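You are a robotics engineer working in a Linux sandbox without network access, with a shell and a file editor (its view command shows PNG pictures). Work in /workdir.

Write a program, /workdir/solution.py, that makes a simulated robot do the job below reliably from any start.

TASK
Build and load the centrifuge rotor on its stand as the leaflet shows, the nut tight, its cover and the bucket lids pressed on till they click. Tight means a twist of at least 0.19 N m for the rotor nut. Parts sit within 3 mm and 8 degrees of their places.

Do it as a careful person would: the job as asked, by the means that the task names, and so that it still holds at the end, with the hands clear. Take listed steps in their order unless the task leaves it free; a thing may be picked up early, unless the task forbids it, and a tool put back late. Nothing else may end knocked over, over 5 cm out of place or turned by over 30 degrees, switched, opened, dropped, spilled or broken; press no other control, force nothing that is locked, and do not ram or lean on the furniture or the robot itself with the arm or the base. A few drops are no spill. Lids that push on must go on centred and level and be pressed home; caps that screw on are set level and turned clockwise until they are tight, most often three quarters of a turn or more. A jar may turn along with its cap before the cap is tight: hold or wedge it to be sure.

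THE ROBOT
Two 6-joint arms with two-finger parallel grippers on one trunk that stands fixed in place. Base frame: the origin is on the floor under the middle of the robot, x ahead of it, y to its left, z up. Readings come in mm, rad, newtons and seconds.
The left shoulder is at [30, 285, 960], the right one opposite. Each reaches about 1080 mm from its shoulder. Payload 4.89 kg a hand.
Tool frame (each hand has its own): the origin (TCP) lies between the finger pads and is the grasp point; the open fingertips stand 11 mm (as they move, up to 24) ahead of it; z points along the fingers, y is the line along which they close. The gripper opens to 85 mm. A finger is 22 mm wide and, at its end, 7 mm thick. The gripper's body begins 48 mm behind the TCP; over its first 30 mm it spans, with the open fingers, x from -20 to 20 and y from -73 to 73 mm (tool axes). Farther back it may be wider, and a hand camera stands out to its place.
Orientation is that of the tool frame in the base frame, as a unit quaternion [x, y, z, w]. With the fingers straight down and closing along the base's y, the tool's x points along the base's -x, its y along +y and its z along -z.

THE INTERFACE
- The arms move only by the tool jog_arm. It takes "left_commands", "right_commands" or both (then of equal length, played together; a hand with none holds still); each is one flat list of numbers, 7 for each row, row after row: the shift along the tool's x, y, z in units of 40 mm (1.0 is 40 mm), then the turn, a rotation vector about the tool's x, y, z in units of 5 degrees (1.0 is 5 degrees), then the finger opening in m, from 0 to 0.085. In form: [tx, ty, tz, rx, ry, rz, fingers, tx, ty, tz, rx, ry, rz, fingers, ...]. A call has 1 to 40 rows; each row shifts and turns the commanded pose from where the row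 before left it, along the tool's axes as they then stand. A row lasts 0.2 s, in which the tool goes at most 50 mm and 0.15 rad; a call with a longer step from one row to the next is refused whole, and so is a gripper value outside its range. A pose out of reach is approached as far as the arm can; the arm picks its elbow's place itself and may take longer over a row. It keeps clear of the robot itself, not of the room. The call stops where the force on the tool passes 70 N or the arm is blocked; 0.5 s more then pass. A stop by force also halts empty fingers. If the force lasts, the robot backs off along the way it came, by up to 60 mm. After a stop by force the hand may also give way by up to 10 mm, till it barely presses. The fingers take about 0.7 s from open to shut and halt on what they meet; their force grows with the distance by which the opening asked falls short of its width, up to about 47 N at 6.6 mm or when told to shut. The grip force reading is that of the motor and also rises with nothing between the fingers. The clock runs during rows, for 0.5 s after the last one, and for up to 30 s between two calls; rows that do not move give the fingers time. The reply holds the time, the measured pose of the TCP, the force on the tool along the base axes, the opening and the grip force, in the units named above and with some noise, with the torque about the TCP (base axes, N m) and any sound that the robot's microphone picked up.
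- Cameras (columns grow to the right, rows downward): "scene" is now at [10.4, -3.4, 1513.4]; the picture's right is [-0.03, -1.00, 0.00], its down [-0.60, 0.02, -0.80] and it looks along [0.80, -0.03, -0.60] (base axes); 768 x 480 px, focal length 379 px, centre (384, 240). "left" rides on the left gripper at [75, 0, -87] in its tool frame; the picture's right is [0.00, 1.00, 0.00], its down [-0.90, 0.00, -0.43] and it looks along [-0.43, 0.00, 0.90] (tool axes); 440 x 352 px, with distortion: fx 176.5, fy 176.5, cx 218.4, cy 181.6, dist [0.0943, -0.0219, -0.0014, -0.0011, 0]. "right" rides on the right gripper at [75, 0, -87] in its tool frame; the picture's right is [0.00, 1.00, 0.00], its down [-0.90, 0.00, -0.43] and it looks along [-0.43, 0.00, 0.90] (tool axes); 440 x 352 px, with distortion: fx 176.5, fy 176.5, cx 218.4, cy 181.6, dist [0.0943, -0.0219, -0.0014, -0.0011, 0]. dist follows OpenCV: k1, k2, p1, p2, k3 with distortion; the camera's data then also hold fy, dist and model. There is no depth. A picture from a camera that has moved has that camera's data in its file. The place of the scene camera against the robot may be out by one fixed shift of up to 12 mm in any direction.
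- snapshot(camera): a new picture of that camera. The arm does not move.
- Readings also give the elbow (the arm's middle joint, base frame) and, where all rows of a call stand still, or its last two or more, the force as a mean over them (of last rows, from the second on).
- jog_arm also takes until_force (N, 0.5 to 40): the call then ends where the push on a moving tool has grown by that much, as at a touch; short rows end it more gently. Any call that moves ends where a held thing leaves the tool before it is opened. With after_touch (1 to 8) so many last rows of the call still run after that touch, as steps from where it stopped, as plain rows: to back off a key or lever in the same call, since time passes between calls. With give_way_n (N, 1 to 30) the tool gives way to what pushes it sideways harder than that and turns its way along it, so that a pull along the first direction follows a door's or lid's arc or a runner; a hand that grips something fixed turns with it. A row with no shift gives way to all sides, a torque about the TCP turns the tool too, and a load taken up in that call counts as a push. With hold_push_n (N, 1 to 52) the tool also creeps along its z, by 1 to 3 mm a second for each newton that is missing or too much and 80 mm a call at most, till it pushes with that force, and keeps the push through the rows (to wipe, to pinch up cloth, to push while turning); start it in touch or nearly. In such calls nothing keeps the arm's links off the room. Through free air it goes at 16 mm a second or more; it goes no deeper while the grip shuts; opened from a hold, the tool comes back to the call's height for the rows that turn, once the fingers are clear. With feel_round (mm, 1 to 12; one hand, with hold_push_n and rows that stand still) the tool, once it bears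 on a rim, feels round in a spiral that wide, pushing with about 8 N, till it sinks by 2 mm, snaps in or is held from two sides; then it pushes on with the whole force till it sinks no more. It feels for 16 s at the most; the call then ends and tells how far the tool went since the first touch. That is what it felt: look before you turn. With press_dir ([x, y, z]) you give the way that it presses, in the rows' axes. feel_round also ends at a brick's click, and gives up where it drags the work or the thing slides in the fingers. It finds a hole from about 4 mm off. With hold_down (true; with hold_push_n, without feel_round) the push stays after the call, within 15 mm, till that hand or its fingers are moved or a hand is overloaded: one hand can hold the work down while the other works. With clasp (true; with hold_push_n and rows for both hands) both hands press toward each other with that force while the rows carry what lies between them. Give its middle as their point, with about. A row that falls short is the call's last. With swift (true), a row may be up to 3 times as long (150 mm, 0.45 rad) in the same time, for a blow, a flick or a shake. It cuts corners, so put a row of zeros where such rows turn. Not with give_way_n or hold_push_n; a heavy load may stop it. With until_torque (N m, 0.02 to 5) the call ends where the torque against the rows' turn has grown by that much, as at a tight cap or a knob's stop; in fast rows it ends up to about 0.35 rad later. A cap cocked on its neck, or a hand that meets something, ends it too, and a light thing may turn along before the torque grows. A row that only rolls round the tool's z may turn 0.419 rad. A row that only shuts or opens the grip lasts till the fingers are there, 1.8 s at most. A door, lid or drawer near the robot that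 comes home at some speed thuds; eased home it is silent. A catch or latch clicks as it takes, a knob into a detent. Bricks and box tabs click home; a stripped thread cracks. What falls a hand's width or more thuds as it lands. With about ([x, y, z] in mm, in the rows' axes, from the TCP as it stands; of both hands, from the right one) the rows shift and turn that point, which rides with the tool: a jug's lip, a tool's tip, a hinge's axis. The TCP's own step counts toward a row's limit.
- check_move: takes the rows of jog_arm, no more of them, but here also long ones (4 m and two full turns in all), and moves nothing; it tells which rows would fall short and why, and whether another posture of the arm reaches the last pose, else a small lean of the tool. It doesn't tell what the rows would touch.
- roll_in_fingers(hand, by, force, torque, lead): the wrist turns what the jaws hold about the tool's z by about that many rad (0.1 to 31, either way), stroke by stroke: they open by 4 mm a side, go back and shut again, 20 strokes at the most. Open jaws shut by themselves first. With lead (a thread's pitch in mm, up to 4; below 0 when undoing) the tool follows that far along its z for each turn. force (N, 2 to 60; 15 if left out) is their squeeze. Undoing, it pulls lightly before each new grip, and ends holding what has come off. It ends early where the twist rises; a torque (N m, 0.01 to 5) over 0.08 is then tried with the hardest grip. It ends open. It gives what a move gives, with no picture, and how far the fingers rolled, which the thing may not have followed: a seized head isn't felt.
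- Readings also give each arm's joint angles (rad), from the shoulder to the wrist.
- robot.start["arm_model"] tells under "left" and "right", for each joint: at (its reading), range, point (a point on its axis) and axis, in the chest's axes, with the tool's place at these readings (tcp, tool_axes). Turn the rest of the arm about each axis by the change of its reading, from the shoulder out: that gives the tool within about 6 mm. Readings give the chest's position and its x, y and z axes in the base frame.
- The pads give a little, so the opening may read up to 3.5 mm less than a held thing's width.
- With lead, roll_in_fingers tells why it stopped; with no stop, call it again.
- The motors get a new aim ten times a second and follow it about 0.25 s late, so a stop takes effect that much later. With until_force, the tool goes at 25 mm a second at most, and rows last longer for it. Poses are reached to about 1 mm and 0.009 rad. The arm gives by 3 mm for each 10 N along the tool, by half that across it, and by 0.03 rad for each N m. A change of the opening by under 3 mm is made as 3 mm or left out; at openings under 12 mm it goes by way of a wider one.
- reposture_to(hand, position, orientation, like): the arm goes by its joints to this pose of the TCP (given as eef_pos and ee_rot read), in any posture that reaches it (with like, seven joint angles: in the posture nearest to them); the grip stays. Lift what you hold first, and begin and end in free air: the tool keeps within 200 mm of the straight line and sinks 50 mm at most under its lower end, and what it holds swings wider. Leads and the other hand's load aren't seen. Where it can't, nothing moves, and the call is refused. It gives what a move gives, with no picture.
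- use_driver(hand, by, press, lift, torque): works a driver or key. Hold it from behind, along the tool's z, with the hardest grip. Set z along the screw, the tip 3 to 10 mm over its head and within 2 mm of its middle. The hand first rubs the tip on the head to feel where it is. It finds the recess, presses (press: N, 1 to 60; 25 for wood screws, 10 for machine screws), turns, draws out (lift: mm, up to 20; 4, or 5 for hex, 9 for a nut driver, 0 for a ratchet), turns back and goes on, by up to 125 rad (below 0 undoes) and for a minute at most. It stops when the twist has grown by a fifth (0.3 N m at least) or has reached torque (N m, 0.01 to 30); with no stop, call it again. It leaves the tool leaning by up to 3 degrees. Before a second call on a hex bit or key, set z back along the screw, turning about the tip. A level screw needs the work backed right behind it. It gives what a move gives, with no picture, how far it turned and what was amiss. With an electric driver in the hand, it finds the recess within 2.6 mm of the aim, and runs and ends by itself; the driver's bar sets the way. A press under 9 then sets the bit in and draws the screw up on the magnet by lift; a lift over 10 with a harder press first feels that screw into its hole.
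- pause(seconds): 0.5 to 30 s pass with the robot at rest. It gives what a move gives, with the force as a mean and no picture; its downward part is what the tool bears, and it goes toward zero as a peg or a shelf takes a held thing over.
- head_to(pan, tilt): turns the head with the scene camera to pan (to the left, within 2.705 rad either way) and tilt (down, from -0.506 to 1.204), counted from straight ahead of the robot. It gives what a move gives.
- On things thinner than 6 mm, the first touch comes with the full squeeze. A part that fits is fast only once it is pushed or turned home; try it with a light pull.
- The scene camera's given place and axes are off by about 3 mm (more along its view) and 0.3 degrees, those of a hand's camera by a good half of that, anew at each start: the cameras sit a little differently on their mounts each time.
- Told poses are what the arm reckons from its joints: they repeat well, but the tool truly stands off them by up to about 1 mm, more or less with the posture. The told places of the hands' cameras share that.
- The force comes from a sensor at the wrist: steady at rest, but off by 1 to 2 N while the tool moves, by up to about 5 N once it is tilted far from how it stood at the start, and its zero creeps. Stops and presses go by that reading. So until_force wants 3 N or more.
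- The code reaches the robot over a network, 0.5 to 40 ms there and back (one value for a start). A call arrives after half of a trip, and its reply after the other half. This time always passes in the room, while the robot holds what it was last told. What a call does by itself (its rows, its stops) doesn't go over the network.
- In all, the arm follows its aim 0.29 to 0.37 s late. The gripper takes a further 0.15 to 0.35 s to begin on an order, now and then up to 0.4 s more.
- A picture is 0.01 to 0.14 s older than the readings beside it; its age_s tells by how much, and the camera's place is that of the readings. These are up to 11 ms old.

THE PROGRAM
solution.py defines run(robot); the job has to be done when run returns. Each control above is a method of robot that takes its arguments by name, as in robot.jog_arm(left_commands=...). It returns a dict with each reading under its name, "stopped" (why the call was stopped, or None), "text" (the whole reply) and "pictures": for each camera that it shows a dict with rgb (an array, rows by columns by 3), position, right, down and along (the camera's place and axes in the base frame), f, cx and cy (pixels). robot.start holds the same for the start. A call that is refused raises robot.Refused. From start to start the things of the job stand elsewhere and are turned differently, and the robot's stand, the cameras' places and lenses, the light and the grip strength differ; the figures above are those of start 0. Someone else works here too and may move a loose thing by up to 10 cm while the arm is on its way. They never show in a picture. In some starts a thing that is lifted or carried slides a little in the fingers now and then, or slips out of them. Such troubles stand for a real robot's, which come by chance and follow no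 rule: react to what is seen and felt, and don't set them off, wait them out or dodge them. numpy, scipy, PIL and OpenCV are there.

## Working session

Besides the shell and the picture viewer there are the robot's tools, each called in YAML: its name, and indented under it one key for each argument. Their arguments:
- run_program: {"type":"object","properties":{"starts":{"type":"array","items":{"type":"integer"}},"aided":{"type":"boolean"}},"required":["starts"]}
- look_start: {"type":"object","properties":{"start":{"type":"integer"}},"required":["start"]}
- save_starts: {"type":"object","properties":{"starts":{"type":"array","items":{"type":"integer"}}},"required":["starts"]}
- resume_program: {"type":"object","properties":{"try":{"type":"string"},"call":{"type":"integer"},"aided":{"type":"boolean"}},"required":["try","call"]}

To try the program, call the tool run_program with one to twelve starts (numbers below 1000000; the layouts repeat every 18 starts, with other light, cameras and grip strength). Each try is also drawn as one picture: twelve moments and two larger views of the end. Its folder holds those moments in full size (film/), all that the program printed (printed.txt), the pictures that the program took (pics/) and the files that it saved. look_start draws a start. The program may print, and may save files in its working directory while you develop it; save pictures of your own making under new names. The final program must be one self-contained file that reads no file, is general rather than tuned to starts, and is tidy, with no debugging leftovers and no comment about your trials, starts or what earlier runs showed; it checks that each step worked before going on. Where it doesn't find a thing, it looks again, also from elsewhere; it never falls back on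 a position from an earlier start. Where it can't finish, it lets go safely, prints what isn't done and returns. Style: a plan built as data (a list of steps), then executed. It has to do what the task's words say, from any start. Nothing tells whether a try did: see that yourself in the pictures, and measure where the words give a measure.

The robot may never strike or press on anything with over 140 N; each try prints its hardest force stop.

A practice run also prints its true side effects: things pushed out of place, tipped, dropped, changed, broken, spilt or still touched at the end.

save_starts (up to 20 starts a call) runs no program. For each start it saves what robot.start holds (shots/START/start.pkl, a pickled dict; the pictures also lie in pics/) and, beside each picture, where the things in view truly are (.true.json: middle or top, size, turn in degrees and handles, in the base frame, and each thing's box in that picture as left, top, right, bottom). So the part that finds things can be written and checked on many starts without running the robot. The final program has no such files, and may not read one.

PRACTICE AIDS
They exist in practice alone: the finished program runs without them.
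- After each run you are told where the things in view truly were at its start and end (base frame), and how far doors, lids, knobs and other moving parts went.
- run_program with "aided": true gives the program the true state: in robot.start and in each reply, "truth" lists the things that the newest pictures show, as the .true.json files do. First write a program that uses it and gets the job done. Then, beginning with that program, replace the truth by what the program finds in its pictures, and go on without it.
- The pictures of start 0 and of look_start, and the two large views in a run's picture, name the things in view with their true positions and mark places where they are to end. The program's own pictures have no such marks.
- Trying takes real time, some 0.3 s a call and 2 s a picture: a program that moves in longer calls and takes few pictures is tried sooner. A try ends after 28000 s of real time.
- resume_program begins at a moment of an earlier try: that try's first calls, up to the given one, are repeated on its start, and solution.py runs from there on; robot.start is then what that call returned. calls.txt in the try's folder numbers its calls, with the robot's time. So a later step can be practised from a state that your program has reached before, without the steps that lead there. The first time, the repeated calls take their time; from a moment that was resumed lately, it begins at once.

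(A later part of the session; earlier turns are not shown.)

```bash
cd /workdir; ls; wc -l src/*.py; cat src/10_geometry.py src/20_parts.py
```

```text
dev
old
pics
runs
shots
solution.py
src
start0
tmp
  159 src/10_geometry.py
  169 src/20_parts.py
  248 src/30_vision.py
  180 src/35_finding.py
  157 src/40_hand.py
  104 src/45_holds.py
  238 src/50_bench.py
  450 src/60_job.py
 1705 total
import copy
import itertools
import math
import re
from contextlib import suppress
from dataclasses import dataclass
from functools import lru_cache

import cv2
import numpy as np
from scipy.ndimage import map_coordinates
from scipy.spatial import ConvexHull
from scipy.spatial.transform import Rotation

# ------------------------------------------------------------------ geometry
# Lengths are in mm and angles in degrees. A pose is a 4 x 4 matrix.

UP = np.array([0.0, 0.0, 1.0])


def pose(at=(0, 0, 0), turn=(0, 0, 0)):
    """The pose with its origin at `at`, turned by the rotation vector `turn`."""
    m = np.eye(4)
    m[:3, :3] = cv2.Rodrigues(np.radians(np.asarray(turn, float)))[0]
    m[:3, 3] = at
    return m


def upright(at, yaw=0.0):
    return pose(at, (0, 0, yaw))


def spun(m, by):
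    """The pose, turned about its own z axis."""
    return m @ pose(turn=(0, 0, by))


def inverse(m):
    out = np.eye(4)
    out[:3, :3] = m[:3, :3].T
    out[:3, 3] = -m[:3, :3].T @ m[:3, 3]
    return out


def apply(m, points):
    return np.asarray(points, float) @ m[:3, :3].T + m[:3, 3]


def shifted(m, by):
    out = m.copy()
    out[:3, 3] += by
    return out


def turn_between(a, b):
    """The rotation vector, in a's axes, that turns pose a into pose b."""
    return Rotation.from_matrix(a[:3, :3].T @ b[:3, :3]).as_rotvec(degrees=True)


def yaw_of(m):
    return math.degrees(math.atan2(m[1, 0], m[0, 0]))


def tilt_of(m):
    return math.degrees(math.acos(np.clip(m[2, 2], -1, 1)))


def wrap(angle, period=360.0):
    return (angle + period / 2) % period - period / 2


def norm(v):
    return float(np.linalg.norm(v))


def circle(radius, z, n=48):
    a = np.arange(n) * 2 * np.pi / n
    return np.stack([radius * np.cos(a), radius * np.sin(a), np.full(n, float(z))], -1)


def lathe(*profile):
    """Corners of a round convex body, from (radius, height) pairs."""
    return np.vstack([circle(r, z) for r, z in profile])


def block(xs, ys, zs):
    return np.array([[x, y, z] for x in xs for y in ys for z in zs], float)


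def subdivide(ring, longest=6.0):
    """The closed line through these corners, with no piece longer than `longest`."""
    sides = np.roll(ring, -1, 0) - ring
    pieces = np.ceil(np.linalg.norm(sides, axis=1) / longest).clip(1).astype(int)
    which = np.repeat(np.arange(len(ring)), pieces)
    share = (np.arange(len(which)) - (np.cumsum(pieces) - pieces)[which]) / pieces[which]
    return ring[which] + sides[which] * share[:, None]


class Solid:
    """A convex body. `tone` names the colour channel in which its outline shows."""

    def __init__(self, corners, tone=None):
        self.corners = np.asarray(corners, float)
        self.tone = tone
        hull = ConvexHull(self.corners)
        self.planes = np.unique(hull.equations.round(4), axis=0)
        self.faces = self.corners[hull.simplices]

    def crosses(self, eye, points, grow, reach=1.0):
        """Whether the sight lines to the points, `reach` times as long, pass through the body."""
        start = self.planes[:, :3] @ eye + self.planes[:, 3] - grow
        rate = (points - eye) @ self.planes[:, :3].T
        rate[np.abs(rate) < 1e-9] = 1e-9
        t = -start / rate
        enter = np.where(rate < 0, t, 0).max(-1)
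        leave = np.where(rate > 0, t, np.inf).min(-1)
        return enter < np.minimum(leave, reach)


class Shape:
    """Convex solids, with closed lines on them as (corners, tone).

    A crease has that tone within it, a band has it above.
    """

    def __init__(self, solids, creases=(), bands=()):
        self.solids, self.creases, self.bands = list(solids), list(creases), list(bands)
        self.corners = np.vstack([s.corners for s in self.solids])
        points = np.vstack([subdivide(face) for solid in self.solids for face in solid.faces])
        self.surface = points[np.unique(np.rint(points / 6), axis=0, return_index=True)[1]]


def posts_at(at, posts):
    """Obstacles are upright posts, as rows of x, y, top and radius. This moves them to a pose."""
    posts = np.array(posts, float)
    return np.column_stack([apply(at, posts[:, :3]), posts[:, 3]])


def posts_under(points):
    """Thin posts that reach up to these points."""
    points = points[np.argsort(-points[:, 2])]
    tops = points[np.unique(np.rint(points[:, :2] / 8), axis=0, return_index=True)[1]]
    return np.column_stack([tops, np.full(len(tops), 5)])


def distances(points, posts):
    """How far each point lies beside, and how far above, each post."""
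    apart = points[:, None] - posts[:, :3]
    return np.hypot(apart[..., 0], apart[..., 1]) - posts[:, 3], apart[..., 2]


def clearance(points, posts):
    return float(np.maximum(*distances(points, posts)).min(initial=math.inf))


def rise_over(points, posts, gap):
    """How far the points have to rise to pass the posts with this gap."""
    beside, above = distances(points, posts)
    return float(np.where(beside < gap, gap - above, 0).max())


# --------------------------------------------------------------------- parts
# A part's frame has its origin in the middle of its foot and z along its axis.

def trunnion(y0, y1):
    return np.vstack([circle(3.5, y, 16)[:, [0, 2, 1]] + [0, 0, PIN_HEIGHT] for y in (y0, y1)])


def fork_arm(side, quarter):
    """One arm of a rotor fork, as the solids before and behind its notch."""
    ys = (side * 23.5, side * 31.5)
    turn = upright((0, 0, 0), 90 * quarter)
    pieces = [block((31.5, 59), ys, (0, 22)),
              block((59, 72), ys, (0, 10)),
              np.vstack([block((70.5, 82), ys, (5, 18)), block((73, 77), ys, (0, 22))])]
    return [Solid(apply(turn, piece)) for piece in pieces]


def fork_top(side, quarter):
    y0, y1 = sorted((side * 23.5, side * 31.5))
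    return apply(upright((0, 0, 0), 90 * quarter), [[31.5, y0, 22], [58.5, y0, 22], [58.5, y1, 22], [31.5, y1, 22]])


def square(half, z):
    return np.array([[half, half, z], [-half, half, z], [-half, -half, z], [half, -half, z]], float)


PIN_HEIGHT = 56.4
FORK_ARMS = [(side, quarter) for side in (-1, 1) for quarter in range(4)]

STAND = Shape(
    [Solid(np.vstack([square(80.1, 0), square(80.1, 8), square(79.1, 9)]), "dark"),
     Solid(lathe((22.2, 9), (22.2, 15))), Solid(lathe((14.2, 9), (14.2, 66))),
     Solid(block((-7, 7), (-7, 7), (66, 80))), Solid(lathe((4, 66), (4, 113), (3, 114)), "any")],
    [(circle(22.2, 15.2), "light"), (circle(14.2, 66), "any")])
ROTOR = Shape(
    [Solid(block((-31.5, 31.5), (-31.5, 31.5), (0, 22))), Solid(lathe((18, 22), (18, 31), (17, 32)))]
    + [solid for arm in FORK_ARMS for solid in fork_arm(*arm)],
    [(circle(4.6, 32), "dark"), (circle(17.5, 31.8), "any"), (square(31.5, 22), "any")]
    + [(fork_top(*arm), "any") for arm in FORK_ARMS])
WASHER = Shape([Solid(lathe((15.5, 0), (16, 1), (16, 5), (15.2, 6)), "yellow")])
NUT = Shape([Solid(lathe((15, 0), (15, 13)), "any"), Solid(lathe((11.2, 13), (11.2, 20), (10.4, 21)), "any")],
            [(circle(4.2, 21), "dark"), (circle(4.2, 0), "dark")]
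            + [(circle(*rim), "any") for rim in ((11, 20.6), (11.4, 13.1), (14.8, 13), (14.6, 0))])
COVER = Shape([Solid(lathe((14.5, 0), (14.5, 11.5), (13, 13)), "red")], [(circle(11.9, 0), "dark")])
BUCKET = Shape(
    [Solid(lathe((20.5, 0), (22, 2), (22.4, 67.8)), "dark"), Solid(lathe((20.2, 67.8), (20.2, 77), (19.5, 78)), "dark"),
     Solid(trunnion(22, 31)), Solid(trunnion(-22, -31))],
    [(circle(18.8, 78), "dark")])
BUCKET_MOUTH = Shape([Solid(lathe((20.2, 68), (20.2, 78)))], [(circle(18.2, 78), "dark")])
PINS = Shape([Solid(lathe((22.4, 0), (22.4, 67.8))), Solid(lathe((20.2, 67.8), (20.2, 78))),
              Solid(trunnion(22, 31), "any"), Solid(trunnion(-22, -31), "any")])
SLEEVE = Shape([Solid(lathe((16.4, 0), (17.4, 1.5), (17.4, 38)), "yellow"),
                Solid(lathe((20.3, 38), (20.3, 46.5)), "yellow")],
               [(circle(14.6, 46.5), "dark"), (circle(14.6, 0), "dark")])
TUBE_CAP = Solid(lathe((14.7, 92), (14.7, 104), (13.8, 105)), "green")
TUBE = Shape([Solid(lathe((5.5, 0), (13.8, 16), (13.8, 92))), TUBE_CAP])
BARE_TUBE = Shape([Solid(lathe((4.6, 0), (12.8, 16), (12.8, 79.5)), "dark"), TUBE_CAP])
LID = Shape([Solid(lathe((24, 0), (24, 47), (23.5, 47.7)), "any")],
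            [(circle(23.8, 47.5), "blue"), (circle(21, 0), "any")],
            [(circle(24, 5.7), "light")] * 3)  # only the band tells a lid's ends apart, so it counts threefold


STAND_POSTS = [(0, 0, 7, 80), (0, 0, 15, 22), (0, 0, 66, 14.5), (0, 0, 80, 10), (0, 0, 114, 4)] + [
    (*corner, 8) for corner in subdivide(square(73, 7), 10)]
ROTOR_POSTS = [(0, 0, 22, 31.5), (0, 0, 32, 18)] + [
    (*apply(upright((0, 0, 0), 90 * quarter), (along, side * 27.5, 22)), 4.5)
    for side, quarter in FORK_ARMS for along in range(20, 81, 6)]
# The leaflet leans back behind the stand.
LEAFLET_POSTS = [(220 + back, aside, 1.4 * back + 10, 20) for back in range(10, 190, 25) for aside in range(-330, 331, 30)]
RACK_POSTS = [(0, 0, 38, 38)]
FORK_RADIUS = 66.0
PITCH = 1.25  # of the spindle's thread
HOVER = 14.0  # over the entry to its seat, where a part is lined up


@dataclass(frozen=True, eq=False)
class Kind:
    name: str
    shape: Shape
    posts: list         # the room that it takes up
    count: int
    mark: tuple         # round mark on top that gives it away: tone, inner and outer radius, radius around
    colour: tuple       # tone and least value of that tone on the mark
    patch: tuple        # that gives it away when it lies on its side: least value of that tone, radius, height
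    width: float        # between the finger pads
    grip_height: float  # of the fingertips over its foot
    leans: tuple        # that the tool may have
    lift: float         # straight up, before it is carried off
    seat: float         # height of its foot over the stand's foot, when fitted
    entry: float        # how far above that it begins to go in
    onto: str = None    # the part in a fork that it has to meet
    period: float = 0   # turn after which it looks the same; 0 if it is round
    raised: float = 0   # height of its foot over the bench, if it stands in a rack
    short: float = -4   # how far above its seat the hand stops lowering it
    enough: float = 9   # how near to its seat it has to get before it is let go

    @property
    def height(self):
        return self.shape.corners[:, 2].max()

    @property
    def bare(self):
        """Its shape as seen in the open. Of a tube in a rack or a sleeve only the cap is sure to show."""
        return BARE_TUBE if self.shape is TUBE else self.shape

    @property
    def seated(self):
        """Its shape as seen on the stand. A bucket's sides do not show against the stand's plate."""
        return BUCKET_MOUTH if self.shape is BUCKET else self.shape

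    def resting(self, ground, tilt, yaw=0.0):
        """Its pose with its middle over a place on the ground, and its top tilted toward `yaw`."""
        at = pose(turn=(0, tilt, 0)) @ pose(UP * -self.height / 2)
        return upright(ground - UP * apply(at, self.shape.corners)[:, 2].min(), yaw) @ at

    def lying(self, ground, yaw):
        poses = [self.resting(ground, tilt, yaw) for tilt in range(85, 91)]
        return min(poses, key=lambda at: apply(at, UP * self.height / 2)[2])


STEEP, LEANING = (0, 3, 6, 10, 14, 18), (8, 12, 16, 20, 24, 28, 32, 36, 40)
KINDS = {kind.name: kind for kind in (
    Kind("rotor", ROTOR, ROTOR_POSTS, 1, ("dark", 0, 4.6, 10), ("dark", -0.65), None,
         width=63, grip_height=3, leans=STEEP, lift=45, seat=66, entry=48, period=90, enough=11),
    Kind("washer", WASHER, [(0, 0, 6, 16)], 1, ("yellow", 6, 15, 22), ("yellow", 0.04), None,
         width=32, grip_height=1, leans=STEEP, lift=45, seat=98, entry=16),
    Kind("nut", NUT, [(0, 0, 21, 15)], 1, ("dark", 0, 4.2, 9), ("dark", -0.65), (-0.95, 18, 10),
         width=30, grip_height=2.5, leans=(0,), lift=45, seat=104.3, entry=8, enough=10.5),
    Kind("cover", COVER, [(0, 0, 13, 14.5)], 1, ("red", 0, 14, 20), ("red", 0.2), (0.2, 15, 6.5),
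         width=29, grip_height=2, leans=STEEP, lift=45, seat=118, entry=7.5, enough=5.5),
    Kind("bucket", BUCKET, [(0, 0, 78, 22.5), (0, 27, 60, 4.5), (0, -27, 60, 4.5)], 4,
         ("dark", 0, 18, 27), ("dark", -0.3), (-0.52, 42, 39),
         width=44.8, grip_height=61.8, leans=LEANING, lift=85, seat=22, entry=66, period=180, short=6.5, enough=10.5),
    Kind("sleeve", SLEEVE, [(0, 0, 46.5, 20.3)], 4, ("yellow", 15, 20, 27), ("yellow", 0.25), (0.15, 30, 23),
         width=40.6, grip_height=33, leans=LEANING, lift=60, seat=62, entry=38, onto="bucket", short=6, enough=16),
    Kind("tube", TUBE, [(0, 0, 105, 14.7)], 4, ("green", 0, 14, 20), ("green", 0.1), (0.1, 15, 100),
         width=29.4, grip_height=88, leans=LEANING, lift=112, seat=27, entry=81, onto="sleeve", raised=4),
    Kind("lid", LID, [(0, 0, 47.7, 24)], 4, ("blue", 0, 23, 31), ("blue", 0.05), (0.03, 33, 24),
         width=48, grip_height=20, leans=LEANING, lift=60, seat=90, entry=42, onto="sleeve"),
)}


def fingertip(opening):
    """How far the fingertips stand ahead of the TCP at this opening."""
    return -32.5 + math.sqrt(56.5 ** 2 - (opening / 2 - 6.5) ** 2)


@lru_cache(maxsize=None)
def gripper(opening):
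    """The gripper with its camera, in the tool's frame and a little oversize."""
    half, tip = opening / 2, fingertip(opening)
    solids = [Solid(block((-22, 22), (-38, 38), (-90, -48))), Solid(lathe((38, -150), (38, -62))),
              Solid(block((30, 100), (-20, 20), (-135, -90)))]
    for s in (-1, 1):
        solids += [Solid(block((-11, 11), (s * half, s * (half + 8)), (tip, tip - 38))),
                   Solid(np.vstack([block((-8, 8), (s * half, s * (half + 11)), (tip - 10,)),
                                    block((-8, 8), (s * half, s * (half + 15)), (tip - 38,))])),
                   Solid(np.vstack([block((-19, 19), (s * (half + 2), s * (half + 16)), (tip - 36,)),
                                    block((-19, 19), (s * (half + 2), s * (half + 30)), (tip - 52,)),
                                    block((-19, 19), (s * 12, s * max(half + 30, 52)), (-75,))]))]
    return Shape(solids)


FINGERTIPS = Shape(
    [Solid(block((-10.5, 8.5), (s * 42.6, s * 51.1), (10.6, -25.5)), "dark") for s in (-1, 1)]
    + [Solid(np.vstack([block((-3.6, 9.7), (s * 44.6, s * 53.7), (-3, -25.5)),
                        block((-3.6, 9.7), (s * 44.6, s * 51), (0.9,))]), "dark") for s in (-1, 1)])
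```

```bash
cd /workdir; cat src/30_vision.py
```

```text
# -------------------------------------------------------------------- vision

TONES = {
    "dark": (-0.36, -0.40, -0.24),
    "light": (0.36, 0.40, 0.24),
    "yellow": (0.5, 0.4, -0.9),
    "red": (1.0, -0.7, -0.3),
    "green": (-0.7, 1.0, -0.3),
    "blue": (-0.7, -0.5, 1.2),
}


class View:
    """A picture, white-balanced on the bench, with its camera's lens and pose."""

    def __init__(self, picture):
        rgb = np.asarray(picture["rgb"], np.float32)
        level = rgb.mean(-1)
        plain = (level >= np.percentile(level, 60)) & (np.ptp(rgb, axis=-1) <= 0.25 * level)
        self.rgb = rgb / np.median(rgb[plain] if plain.any() else rgb.reshape(-1, 3), axis=0).clip(20)
        self.smooth = cv2.GaussianBlur(self.rgb, (0, 0), 0.7)
        u, _, vt = np.linalg.svd(np.array([picture[k] for k in ("right", "down", "along")], float).T)
        self.told = pose(picture["position"])
        self.told[:3, :3] = u @ vt
        self.pose = self.told
        self.focal = np.array([picture["f"], picture.get("fy", picture["f"])], float)
        self.centre = np.array([picture["cx"], picture["cy"]], float)
        self.dist = np.array(picture.get("dist", np.zeros(5)), float)
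        self.size = np.array(rgb.shape[1::-1])
        self.free = np.ones(rgb.shape[:2], np.uint8)
        self.screens = []

    @property
    def eye(self):
        return self.pose[:3, 3]

    def bend(self, xy):
        k1, k2, p1, p2, k3 = self.dist
        x, y = xy[..., 0], xy[..., 1]
        r2 = x * x + y * y
        rc = np.minimum(r2, 3.0)
        gain = 1 + rc * (k1 + rc * (k2 + rc * k3))
        return np.stack([x * gain + 2 * p1 * x * y + p2 * (rc + 2 * np.minimum(x * x, 3)),
                         y * gain + 2 * p2 * x * y + p1 * (rc + 2 * np.minimum(y * y, 3))], -1)

    def pixels(self, local):
        """Pixels of points that are given in the camera's frame."""
        return self.bend(local[..., :2] / np.maximum(local[..., 2:], 1.0)) * self.focal + self.centre

    def project(self, points):
        return self.pixels(apply(inverse(self.pose), points))

    def on_level(self, pixels, z):
        """Where the sight lines through these pixels meet the height z."""
        goal = (np.asarray(pixels, float) - self.centre) / self.focal
        xy = goal.copy()
        for _ in range(12):
            xy += 0.9 * (goal - self.bend(xy))
        ray = np.concatenate([xy, np.ones_like(xy[..., :1])], -1) @ self.pose[:3, :3].T
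        return self.eye + ray * (z - self.eye[2]) / np.minimum(ray[..., 2:], -1e-3)

    def shows(self, pixels, border=2):
        inside = ((pixels >= border) & (pixels <= self.size - 1 - border)).all(-1)
        at = np.clip(np.rint(pixels), 0, self.size - 1).astype(int)
        return inside & (self.free[at[..., 1], at[..., 0]] > 0)

    def colours(self, pixels, image=None):
        image = self.smooth if image is None else image
        where = [pixels[..., 1], pixels[..., 0]]
        return np.stack([map_coordinates(image[..., c], where, order=1, mode="nearest") for c in range(3)], -1)

    def outline(self, local):
        """Indices of the corners on a convex body's outline, clockwise in the picture."""
        flat = local[:, :2] / np.maximum(local[:, 2:], 1.0)
        return cv2.convexHull(flat.astype(np.float32), returnPoints=False)[:, 0]

    def mask(self, shape, at, grow=0):
        """The pixels that a shape covers."""
        out = np.zeros_like(self.free)
        for solid in shape.solids:
            local = apply(inverse(self.pose) @ at, solid.corners)
            if (local[:, 2] > 5).all():
                polygon = np.rint(self.pixels(subdivide(local[self.outline(local)])).clip(-2000, 2000) * 8)
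                cv2.fillPoly(out, [polygon.astype(np.int32)], 1, shift=3)
        kernel = cv2.getStructuringElement(cv2.MORPH_ELLIPSE, (2 * abs(grow) + 1,) * 2)
        return (cv2.dilate if grow > 0 else cv2.erode)(out, kernel)

    def without(self, placed, grow=3):
        """This view, less the pixels that are covered by these pairs of shape and pose."""
        out = copy.copy(self)
        for shape, at in placed:
            out.free = out.free & (1 - self.mask(shape, at, grow))
        return out

    def behind(self, placed):
        """This view, less what is hidden behind these pairs of shape and pose."""
        out = copy.copy(self)
        out.screens = self.screens + placed
        return out


def edge_points(view, shape, at, spacing=2.0):
    """Visible points on a shape's edges: their places in the shape, pixels, normals and tones."""
    to_camera = inverse(view.pose) @ at
    eye = inverse(to_camera)[:3, 3]
    lines = [(s.corners[view.outline(apply(to_camera, s.corners))], s.tone, k)
             for k, s in enumerate(shape.solids) if s.tone]
    lines += [(corners[::-1] if eye[2] > corners[0, 2] else corners, tone, -1) for corners, tone in shape.creases]
    lines += [(corners[::-1], tone, -1) for corners, tone in shape.bands]
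    found = []
    for corners, tone, owner in lines:
        ring = np.vstack([subdivide(corners), corners[:1]])
        run = np.r_[0, np.cumsum(np.linalg.norm(np.diff(view.pixels(apply(to_camera, ring)), axis=0), axis=1))]
        marks = (np.arange(spacing / 2, min(run[-1], 4000), spacing) + np.array([[0], [-1.5], [1.5]])) % max(run[-1], 1)
        points = np.stack([np.interp(marks, run, ring[:, c]) for c in range(3)], -1)
        found.append((points, np.tile([*TONES.get(tone, (0, 0, 0)), owner], (1, marks.shape[1], 1))))
    points, tags = (np.concatenate(column, axis=1) for column in zip(*found))
    local = apply(to_camera, points)
    pixels = view.pixels(local)
    tangent = pixels[2] - pixels[1]
    length = np.linalg.norm(tangent, axis=1)
    normals = tangent[:, ::-1] * [1, -1] / length.clip(1e-6)[:, None]
    points, pixels, tones, owners = points[0], pixels[0], tags[0, :, :3], tags[0, :, 3]
    keep = view.shows(pixels) & (local[0, :, 2] > 10) & (length > 2.5)
    for k, solid in enumerate(shape.solids):
        outlines = (0.3, np.inf) if solid.tone else (0.0, 1.0)
        for rival, (grow, reach) in ((owners < 0, (-0.3, 1.0)), ((owners >= 0) & (owners != k), outlines)):
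            test = keep & rival
            if test.any():
                keep[test] = ~solid.crosses(eye, points[test], grow, reach)
    for screen, stands in view.screens:
        to_screen = inverse(stands) @ at
        for solid in screen.solids:
            keep[keep] = ~solid.crosses(apply(to_screen, eye), apply(to_screen, points[keep]), 1.0, 0.98)
    return points[keep], pixels[keep], normals[keep], tones[keep]


def find_edges(view, pixels, normals, tones, span):
    """For each point, how far out along its normal the nearest clear edge lies, and its strength."""
    step = 0.5
    offsets = np.arange(-span - 1.5, span + 1.51, step)
    line = pixels[:, None] + offsets[None, :, None] * normals[:, None]
    side = normals[:, None, ::-1] * [1, -1]
    profile = sum(view.colours(line + k * side) for k in (-1, 0, 1)) / 3
    fall = (profile[:, :-4] - profile[:, 4:]) / 2
    plain = ~tones.any(-1)
    strength = np.where(plain[:, None], np.linalg.norm(fall, axis=-1) / 1.7, (fall * tones[:, None]).sum(-1))
    before, here, after = strength[:, :-2], strength[:, 1:-1], strength[:, 2:]
    offsets = offsets[3:-3]
    peaks = np.where((here >= before) & (here > after), here, 0) * view.shows(line[:, 3:-3], 1)
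    best = np.argmax(peaks * np.exp(-(offsets / span) ** 2), axis=1)
    pick = np.arange(len(best)), best
    bow = np.minimum(before[pick] - 2 * here[pick] + after[pick], -1e-6)
    return offsets[best] + step * np.clip((before[pick] - after[pick]) / (2 * bow), -1, 1), peaks[pick].clip(0)


@dataclass
class Fit:
    """Fitted values, and for each shape which of its edge points bear them out."""
    values: np.ndarray
    borne: list

    def support(self, which=slice(None)):
        borne = np.concatenate(self.borne[which])
        return float(borne.mean()) if len(borne) >= 8 else 0.0


def fit_edges(layout, spread, spans=(6, 3, 2, 1.5), start=None):
    """Fits the values for which shapes lie on the edges in their pictures.

    layout(values) lists (view, camera pose, shape, shape's pose); `spread` is how far from zero
    each value is expected to lie.
    """
    spread = np.asarray(spread, float)
    values = np.zeros(len(spread)) if start is None else np.array(start, float)
    for span in spans:
        seen = []
        for view, camera, shape, at in layout(values):
            view.pose = camera
            points, pixels, normals, tones = edge_points(view, shape, at)
            offsets, strength = find_edges(view, pixels, normals, tones, span)
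            seen.append((points, normals, pixels + offsets[:, None] * normals, strength))
        strength = np.concatenate([s[3] for s in seen])
        trust = np.clip((strength - 0.008) / 0.04, 0, 1)

        def misses(v):
            return np.concatenate([((view.pixels(apply(inverse(camera) @ at, points)) - goal) * normals).sum(-1)
                                   for (view, camera, _, at), (points, normals, goal, _) in zip(layout(v), seen)])

        miss = misses(values)
        slope = np.stack([(misses(values + 0.01 * e) - miss) / 0.01 for e in np.eye(len(values))], -1)
        change = np.zeros(len(values))
        for width in np.geomspace(span / 2, max(0.35, span / 6), 6):
            weight = trust / (1 + ((miss + slope @ change) / width) ** 2) ** 2 / 0.5 ** 2
            normal = slope.T @ (slope * weight[:, None]) + np.diag(spread ** -2)
            change = -np.linalg.solve(normal, slope.T @ (weight * miss) + values / spread ** 2)
        values = values + change
        miss = miss + slope @ change
    return Fit(values, np.split((np.abs(miss) < 0.9) & (strength > 0.015), np.cumsum([len(s[0]) for s in seen])[:-1]))


def best_shift(view, shape, at, shifts):
    """Of these shifts of a shape, the one that lays its edges on the strongest edges in the picture."""
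    points, _, normals, tones = edge_points(view, shape, at, 3.0)
    if not len(points):
        return shifts[0] * 0, 0.0
    pixels = view.project(apply(at, points)[None] + shifts[:, None])
    fall = (view.colours(pixels - normals) - view.colours(pixels + normals)) / 2
    strength = np.where(tones.any(-1), (fall * tones).sum(-1), np.linalg.norm(fall, axis=-1) / 1.7)
    scores = (np.tanh(strength / 0.06) * view.shows(pixels)).mean(-1)
    return shifts[np.argmax(scores)], float(scores.max())


def grid(*spans):
    """All shifts on a grid, from one (half width, step) for each axis."""
    axes = [np.arange(-half, half + step / 2, step) for half, step in spans]
    return np.stack(np.meshgrid(*axes, indexing="ij"), -1).reshape(-1, len(axes))


def from_above(view, centre, half, scale):
    """The picture laid out on the level plane through `centre`: colours, what is seen, and places."""
    steps = np.arange(-half, half + scale / 2, scale)
    places = centre + np.stack(np.meshgrid(steps, steps, [0.0], indexing="ij"), -1)[:, :, 0]
    local = apply(inverse(view.pose), places)
    pixels = view.pixels(local)
    seen = view.shows(pixels, 1) & (local[..., 2] > 20)
    maps = pixels.astype(np.float32)
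    return cv2.remap(view.smooth, maps[..., 0], maps[..., 1], cv2.INTER_LINEAR), seen, places


def spots(view, mark, centre, half, most=8):
    """Places where a round mark stands out from the ring around it, the clearest first."""
    tone, inner, outer, around = mark
    scale = max(1.0, outer / 8)
    colours, seen, places = from_above(view, centre, half, scale)
    channel = (colours @ np.float32(TONES[tone])) * seen
    n = math.ceil(around / scale)
    radius = np.hypot(*np.mgrid[-n:n + 1, -n:n + 1]) * scale
    means = []
    for kernel in ((radius >= inner) & (radius < outer), (radius > outer + 1) & (radius <= around)):
        kernel = np.float32(kernel) / kernel.sum()
        share, total = (cv2.filter2D(np.float32(a), -1, kernel, borderType=cv2.BORDER_CONSTANT) for a in (seen, channel))
        means.append(np.where(share > 0.6, total / share.clip(0.1), np.nan))
    contrast = np.nan_to_num(means[0] - means[1]).astype(np.float32)
    peaks = (contrast >= cv2.dilate(contrast, np.ones((2 * n + 1,) * 2))) & (contrast > 0.04)
    return places[peaks][np.argsort(-contrast[peaks])[:most]]
```

```bash
cd /workdir; cat src/35_finding.py
```

```text
# ------------------------------------------------------------ finding things

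STILL = np.zeros((1, 3))


@dataclass
class Sighting:
    pose: np.ndarray
    support: float
    count: int

    @property
    def weight(self):
        """How far the share of fitting edge points stands out from chance."""
        return (self.support - 0.35) * math.sqrt(self.count)

    @property
    def sure(self):
        return self.weight >= 3 or self.support >= 0.72


def fit_resting(view, shape, guess, turn=1e-3):
    """Fits a shape that rests near the guessed pose, and may be turned by about `turn` from it."""
    middle = apply(guess, shape.corners.mean(0))

    def place(v):
        return upright(middle + v[:3], v[3]) @ shifted(guess, -middle)

    fit = fit_edges(lambda v: [(view, view.pose, shape, place(v))], [8, 8, 0.4, turn], (3, 2, 1.5))
    return Sighting(place(fit.values), fit.support(), len(fit.borne[0]))


def has_colour(view, kind, at):
    _, inner, outer, _ = kind.mark
    tone, least = kind.colour
    pixels = view.project(apply(at, circle((inner + outer) / 2, kind.height, 24)))
    pixels = pixels[view.shows(pixels, 1)]
    return len(pixels) >= 10 and np.median(view.colours(pixels) @ TONES[tone]) > least


def best_turn(view, shape, at, turns):
    """The pose, turned about its own axis by the one of these turns that fits the picture best."""
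    return max((at @ pose(turn=(0, 0, turn)) for turn in turns), key=lambda p: best_shift(view, shape, p, STILL)[1])


def turn_to_pins(view, at, turns):
    """A bucket's pose, turned to where its pins show."""
    rough = best_turn(view, PINS, at, turns)
    fit = fit_edges(lambda v: [(view, view.pose, PINS, rough @ pose(turn=(0, 0, v[0])))], [3], (2, 1.5))
    return rough @ pose(turn=(0, 0, fit.values[0]))


def find_parts(view, kind, centre, half):
    """Parts of this kind that stand on the bench within `half` of `centre`, the surest first."""
    found = []
    for top in spots(view, kind.mark, centre + UP * (kind.raised + kind.height), half, kind.count + 10):
        guess = upright(top - UP * kind.height)
        if not has_colour(view, kind, guess):
            continue
        if kind.shape is ROTOR:
            sighting = fit_resting(view, ROTOR, best_turn(view, ROTOR, guess, range(0, 90, 2)), 10)
        else:
            shift, _ = best_shift(view, kind.shape, guess, grid((8, 1), (8, 1), (0, 1)))
            sighting = fit_resting(view, kind.shape, shifted(guess, shift))
        if sighting.count >= 20 and sighting.support >= 0.5 and has_colour(view, kind, sighting.pose):
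            if kind.shape is BUCKET:
                sighting.pose = turn_to_pins(view, sighting.pose, range(0, 180, 3))
            found.append(sighting)
    return sorted(found, key=lambda s: -s.support)


def has_patch(view, kind, at):
    least, radius, height = kind.patch
    pixels = view.project(apply(at, UP * height) + circle(radius / 3, 0, 12))
    pixels = pixels[view.shows(pixels, 1)]
    return len(pixels) >= 6 and np.percentile(view.colours(pixels) @ TONES[kind.colour[0]], 70) > least


def find_inverted(view, kind, centre, half):
    """Parts of this kind that stand on their head."""
    for top in spots(view, kind.mark, centre + UP * kind.height, half, kind.count + 4):
        guess = pose(top, (0, 180, 0))
        if has_patch(view, kind, guess):
            shift, _ = best_shift(view, kind.shape, guess, grid((10, 1), (10, 1), (0, 1)))
            yield fit_resting(view, kind.shape, shifted(guess, shift))


def find_lying(view, kind, centre, half):
    """Parts of this kind that lie on their side, each both ways round."""
    _, radius, height = kind.patch
    lying = kind.lying(centre, 0)
    patch, shape = apply(lying, UP * height), kind.bare
    shifts = grid((radius // 4 * 2 + 4, 2), (radius // 4 * 2 + 4, 2), (0, 1))
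    yaws = np.linspace(0, 360, 24 + int(kind.height / 5) * 2, endpoint=False)
    for spot in spots(view, (kind.colour[0], 0, radius, 1.3 * radius), patch, half, kind.count + 8):
        guesses = [upright(spot, yaw) @ shifted(lying, -patch) for yaw in yaws]
        if has_patch(view, kind, guesses[0]):
            tries = [best_shift(view, shape, guess, shifts) for guess in guesses]
            first = max(range(len(tries)), key=lambda k: tries[k][1])
            for k in (first, first - len(tries) // 2):
                yield fit_resting(view, shape, shifted(guesses[k], tries[k][0]), 10)


def find_fallen(view, kind, centre, half):
    sightings = [*find_lying(view, kind, centre, half)] if kind.patch else []
    if kind.patch and kind.height < 50:
        sightings += find_inverted(view, kind, centre, half)
    return [s for s in sightings if s.count >= 30 and s.support >= 0.5 and has_patch(view, kind, s.pose)
            and view.shows(view.project(apply(s.pose, kind.shape.surface))).mean() > 0.7]


def find_near(view, kind, at):
    """A part that is still about where it was."""
    stands = tilt_of(at) < 20
    shape = kind.shape if stands else kind.bare
    shift, _ = best_shift(view, shape, at, grid((5, 1), (5, 1), (0, 1)))
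    sighting = fit_resting(view, shape, shifted(at, shift), 1e-3 if stands and shape is not ROTOR else 4)
    sighting.pose[2, 3] = at[2, 3]
    coloured = has_colour(view, kind, sighting.pose) if stands else has_patch(view, kind, sighting.pose)
    return [sighting] if sighting.count >= 20 and sighting.support >= 0.5 and (coloured or sighting.weight > 5) else []


def find_stand(view, centre, half):
    """The stand, by its dark blue base plate."""
    colours, seen, places = from_above(view, centre + UP * 9, half, 4.0)
    navy = np.float32((colours[..., 2] > 1.2 * colours[..., 0]) & (colours[..., 2] < 0.8) & seen)
    share = cv2.blur(navy, (40, 40))
    guess = upright(places[np.unravel_index(np.argmax(share), share.shape)] - UP * 9)
    if share.max() < 0.3:
        return None
    shifts = grid((24, 2), (24, 2), (0, 1))
    tries = [(turned, *best_shift(view, STAND, turned, shifts))
             for turned in (guess @ pose(turn=(0, 0, turn)) for turn in range(-45, 45, 3))]
    turned, shift, _ = max(tries, key=lambda t: t[2])
    sighting = fit_resting(view, STAND, shifted(turned, shift), 5)
    return sighting if sighting.support >= 0.35 else None


def fingers_in(views, mount):
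    """A view that shows only the open fingertips, before the lightest ground that these views give."""
    view = copy.copy(views[0])
    view.smooth = np.max([v.smooth for v in views], axis=0)
    view.pose = mount
    row = round(view.project([0, 0, fingertip(OPEN)])[1])
    view.free = np.zeros_like(view.free)
    view.free[row - 22:row + 30] = 1
    return view


def calibrate(views, mount, stand):
    """Fits a hand camera's pose on the tool, and the stand's pose, to views of the stand and the fingertips."""
    fingers = fingers_in(views, mount)
    mount = shifted(mount, -best_shift(fingers, FINGERTIPS, np.eye(4), grid((6, 0.75), (6, 0.75), (6, 1.5)))[0])
    for view in views:
        view.pose = view.tool @ mount
    stand = shifted(stand, np.median([best_shift(v, STAND, stand, grid((24, 1.5), (24, 1.5), (6, 3)))[0] for v in views], 0))

    def unpack(v):
        return shifted(mount, v[:3]) @ pose(turn=v[3:6]), shifted(stand, v[6:9]) @ pose(turn=(0, 0, v[9]))

    def layout(v):
        camera, place = unpack(v)
        return [(fingers, camera, FINGERTIPS, np.eye(4))] + [
            (view, view.tool @ camera, STAND, shifted(place, v[10 + 3 * k:13 + 3 * k])) for k, view in enumerate(views)]

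    fit = fit_edges(layout, [3] * 3 + [0.4] * 3 + [10] * 3 + [3] + [0.8] * 3 * len(views), (6, 4, 3, 2, 1.5))
    return (*unpack(fit.values), fit.support())


def fit_held(view, kind, shape, grip, spread, spans):
    """Fits a part in the fingers; its pose is in the tool's frame."""
    about = pose(UP * fingertip(kind.width))

    def place(v):
        return about @ pose(v[:3], v[3:]) @ inverse(about) @ grip

    fit = fit_edges(lambda v: [(view, view.pose, shape, view.tool @ place(v))], spread, spans)
    return Sighting(place(fit.values), fit.support(), len(fit.borne[0]))
```

```bash
cd /workdir; cat src/40_hand.py src/45_holds.py
```

```text
# ---------------------------------------------------------------------- arms

FINGERS_DOWN = pose(turn=(0, 180, 0))
CAMERA_IN_TOOL = np.array([75.0, 0.0, -87.0])
OPEN = 85.0
WRIST_RADIUS = 65.0


class Trouble(Exception):
    """Something did not go as it should."""


def tool_pose(at, heading, lean):
    """Fingers down and leaning toward `heading`, closing along a level line."""
    return upright(at, heading) @ pose(turn=(0, -lean, 0)) @ FINGERS_DOWN


def heading_of(tool):
    return math.degrees(math.atan2(-tool[0, 1], tool[1, 1]))


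def lean_of(tool):
    return 180 - tilt_of(tool)


def viewpoint(target, distance, heading, lean, off_axis=10.0):
    """The tool pose whose camera sees the target, `off_axis` degrees further from the fingers."""
    tool = tool_pose((0, 0, 0), heading, lean)
    a = math.radians(25.4 - off_axis)
    return shifted(tool, target - apply(tool, CAMERA_IN_TOOL + distance * np.array([-math.sin(a), 0, math.cos(a)])))


def between(a, b, step, turn):
    """Tool poses from a (left out) to b along a straight line. The heading never swings through the rear."""
    shift, swing = b[:3, 3] - a[:3, 3], heading_of(b) - heading_of(a)
    rest = turn_between(upright((0, 0, 0), swing) @ a, b)
    n = max(1, math.ceil(norm(shift) / step), math.ceil((abs(swing) + norm(rest)) / turn))
    return [upright(a[:3, 3] + shift * k / n, swing * k / n) @ shifted(a, -a[:3, 3]) @ pose(turn=rest * k / n)
            for k in range(1, n + 1)]


class Hand:
    """One arm with its gripper and camera. Moves are reckoned from the measured pose."""

    def __init__(self, robot, side, clicks):
        self.robot, self.side, self.clicks = robot, side, clicks
        self.mirror = np.array([1, 1 if side == "left" else -1, 1])
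        self.shoulder = np.add(robot.start["chest position"], robot.start["arm_model"][side]["point"][0])
        self.home = tool_pose(self.shoulder + self.mirror * [390, 30, 290], 0, 0)
        self.read(robot.start)
        self.mount = inverse(self.pose) @ View(robot.start["pictures"][side]).pose
        self.asked = min(self.opening, OPEN)
        self.load = None

    def read(self, reply):
        self.pose = pose(reply[self.side + "_eef_pos"], Rotation.from_quat(reply[self.side + "_ee_rot"]).as_rotvec(True))
        self.opening = reply[self.side + "_opening"]
        self.force = np.array(reply[self.side + "_wrist_force"])
        self.stopped = reply["stopped"]

    def call(self, control, **arguments):
        reply = getattr(self.robot, control)(**arguments)
        self.read(reply)
        for line in reply["text"].splitlines():
            self.clicks += re.findall(r"snap|pop", line) if line.startswith("heard") else []

    @property
    def place(self):
        return self.pose[:3, 3]

    @property
    def parked(self):
        return norm(self.place - self.home[:3, 3]) < 20

    @property
    def holds(self):
        return self.load and self.opening > self.load.hold.width / 2 and "left the tool" not in (self.stopped or "")

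    def posture(self, tool):
        """What the arm has to spare at a pose (mm of stretch, or degrees of a joint), and where its wrist joints are."""
        x, z = tool[:3, 0] * self.mirror, tool[:3, 2] * self.mirror
        wrist = (tool[:3, 3] - self.shoulder) * self.mirror - 242 * z
        out = math.sqrt(max(wrist[0] ** 2 + wrist[1] ** 2 - 134 ** 2, 1.0))
        pan = pose(turn=(0, 0, math.degrees(math.atan2(wrist[1], wrist[0]) + math.atan2(134, out))))[:3, :3]
        x, z = x @ pan, z @ pan
        bend, pitch = math.degrees(math.acos(np.clip(-z[1], -1, 1))), math.atan2(-z[0], -z[2])
        link = 100 * np.array([-math.cos(pitch), 0, math.sin(pitch)])
        stretch = math.hypot(out + link[0], wrist[2] + link[2])
        x = (pose(turn=(-bend, 0, 0)) @ pose(turn=(0, -math.degrees(pitch), 0)))[:3, :3] @ x
        roll = math.degrees(math.atan2(x[2], -x[0]))
        joints = self.shoulder + self.mirror * (wrist + np.array([0 * link, link, link + [0, 134, 0]]) @ pan.T)
        return min(816.5 - stretch, stretch - 300, 170 - abs(roll), 70 - abs(bend - 90)), joints

    def slack(self, tool):
        return self.posture(tool)[0]

    def within_reach(self, tool):
        """The pose, drawn in toward the shoulder as far as the arm needs it."""
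        inward = (self.shoulder - tool[:3, 3]) * [1, 1, 0]
        choices = (shifted(tool, inward / norm(inward) * by) for by in range(0, 150, 2))
        return next((choice for choice in choices if self.slack(choice) >= 3), tool)

    def bearing(self, place):
        return math.degrees(math.atan2(*(place - self.shoulder)[1::-1]))

    def jog(self, poses, still=2, **options):
        """One row to each pose, then rows at rest. Tells whether all of them ran."""
        rows, last = [], self.pose
        for tool in list(poses) + [None] * still:
            tool = last if tool is None else tool
            rows.append([*(inverse(last) @ tool)[:3, 3] / 40, *turn_between(last, tool) / 5, self.asked / 1000])
            last = tool
        for first in range(0, len(rows), 40):
            flat = [float(v) for row in rows[first:first + 40] for v in row]
            self.call("jog_arm", **{self.side + "_commands": flat}, **options)
            if self.load and not self.holds:
                raise Trouble("it has slipped out of the fingers")
            if self.stopped:
                return False
        return True

    def move(self, *waypoints, step=35.0, turn=6.0, still=2, **options):
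        poses = [self.pose]
        for waypoint in waypoints:
            poses += between(poses[-1], waypoint, step, turn)
        return self.jog(poses[1:], still, **options)

    def rise(self, by, step=8.0):
        self.move(self.within_reach(shifted(self.pose, UP * by)), step=step)

    def trim(self, goal):
        """Takes out what the arm is left off its goal in free air."""
        for _ in range(2):
            if norm(goal[:3, 3] - self.place) > 0.8 or norm(turn_between(self.pose, goal)) > 0.5:
                self.move(goal, step=5)

    def push_down(self, force, rows=10, **options):
        self.jog([], rows, hold_push_n=force, press_dir=[float(v) for v in -self.pose[2, :3]], **options)

    def set_fingers(self, opening):
        self.asked = float(np.clip(opening, 0, OPEN))
        self.jog([], still=1)

    def close_on(self, hold):
        """Shuts the fingers, and opens them again unless they meet something of the right width."""
        self.set_fingers(0)
        if abs(self.opening - hold.width + 0.5) > 3:
            self.set_fingers(hold.opening)
        return not self.asked

    def look(self):
        view = View(self.robot.snapshot(camera=self.side)["pictures"][self.side])
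        view.pose = self.pose @ self.mount
        view.tool = self.pose
        return view.without([(gripper(round(self.opening)), self.pose)])


# ------------------------------------------------------------- holding parts

@dataclass(frozen=True, eq=False)
class Hold:
    """A way to hold a part: the tool's pose in the part's frame, and the width between the pads."""
    tool: np.ndarray
    width: float

    @property
    def opening(self):
        """With this the fingers pass over the part."""
        return min(OPEN, round(self.width) + 16)


def end_hold(end, width, height, lean):
    """From one end, with the fingertips `height` short of the other and the part's axis running through the pads."""
    across = math.copysign(min(abs(lean) / 3, width / 5.5), lean)
    height += (11 - abs(across)) * math.sin(math.radians(abs(lean)))
    return Hold(end @ tool_pose(UP * height, 0, lean) @ pose((-across, 0, -fingertip(width))), width)


def top_holds(kind, leans):
    return [end_hold(np.eye(4), kind.width, kind.grip_height, lean) for lean in leans]


def all_holds(kind):
    """From the top, from the foot and from the side, for a part that has to be moved or turned over first."""
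    if kind.shape is ROTOR:
        return top_holds(kind, kind.leans)
    foot = kind.shape.corners[kind.shape.corners[:, 2] <= 20]
    width = 2 * np.hypot(foot[:, 0], foot[:, 1]).max()
    leans = (-58, -52, -46, -30, -15, 0, 15, 30, 36, 42)
    return (top_holds(kind, leans)
            + [end_hold(pose(UP * kind.height, (0, 180, 0)), width, max(kind.height - 20, 2), lean) for lean in leans]
            + [Hold(tool_pose(UP * min(kind.height / 2, 25), 0, lean) @ pose(UP * (7 - fingertip(width))), width)
               for lean in (-110, -90, -70, 70, 90, 110)])


def headroom(tool, hold, points):
    """How far the tool has to rise for its fingertips to be clear of these points."""
    tips = apply(tool, block((-11, 11), (-hold.opening / 2, hold.opening / 2), (fingertip(hold.width),)))
    return UP * (points[:, 2].max() - tips[:, 2].min() + 22)


@dataclass(eq=False)
class Thing:
    kind: Kind
    pose: np.ndarray
    state: str            # "unsure", "loose", "held" or "fitted"
    weight: float = 0     # of the best sighting of it
    support: float = 0
    studied: bool = False  # whether it has been looked at from the side, where it now is

    @property
    def place(self):
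        return self.pose[:3, 3]

    @property
    def middle(self):
        return apply(self.pose, UP * self.kind.height / 2)

    @property
    def stands(self):
        return tilt_of(self.pose) < 20

    @property
    def vague(self):
        """Whether it takes a look from the side to tell which way it points."""
        return not self.studied and (self.kind.shape is BUCKET or not self.stands)

    @property
    def points(self):
        return apply(self.pose, self.kind.shape.surface)

    @property
    def posts(self):
        if not self.stands:
            return posts_under(self.points)
        return posts_at(self.pose, self.kind.posts + RACK_POSTS * bool(self.kind.raised and self.state == "loose"))


@dataclass(eq=False)
class Move:
    """How a hand takes a thing and brings it to a goal."""
    hand: Hand
    thing: Thing
    hold: Hold
    spin: float         # of the hold about the thing's axis
    goal: np.ndarray
    setting: np.ndarray  # the tool's pose at the goal
    merit: float
    grip: np.ndarray = None   # the thing's pose in the tool's frame, as last seen
    taken: np.ndarray = None  # the same, as seen just after it was lifted or had slid

    @property
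    def taking(self):
        return spun(self.thing.pose, self.spin) @ self.hold.tool

    @property
    def headroom(self):
        """Over the thing at its goal."""
        return headroom(self.setting, self.hold, apply(self.goal, self.thing.kind.shape.corners))
```

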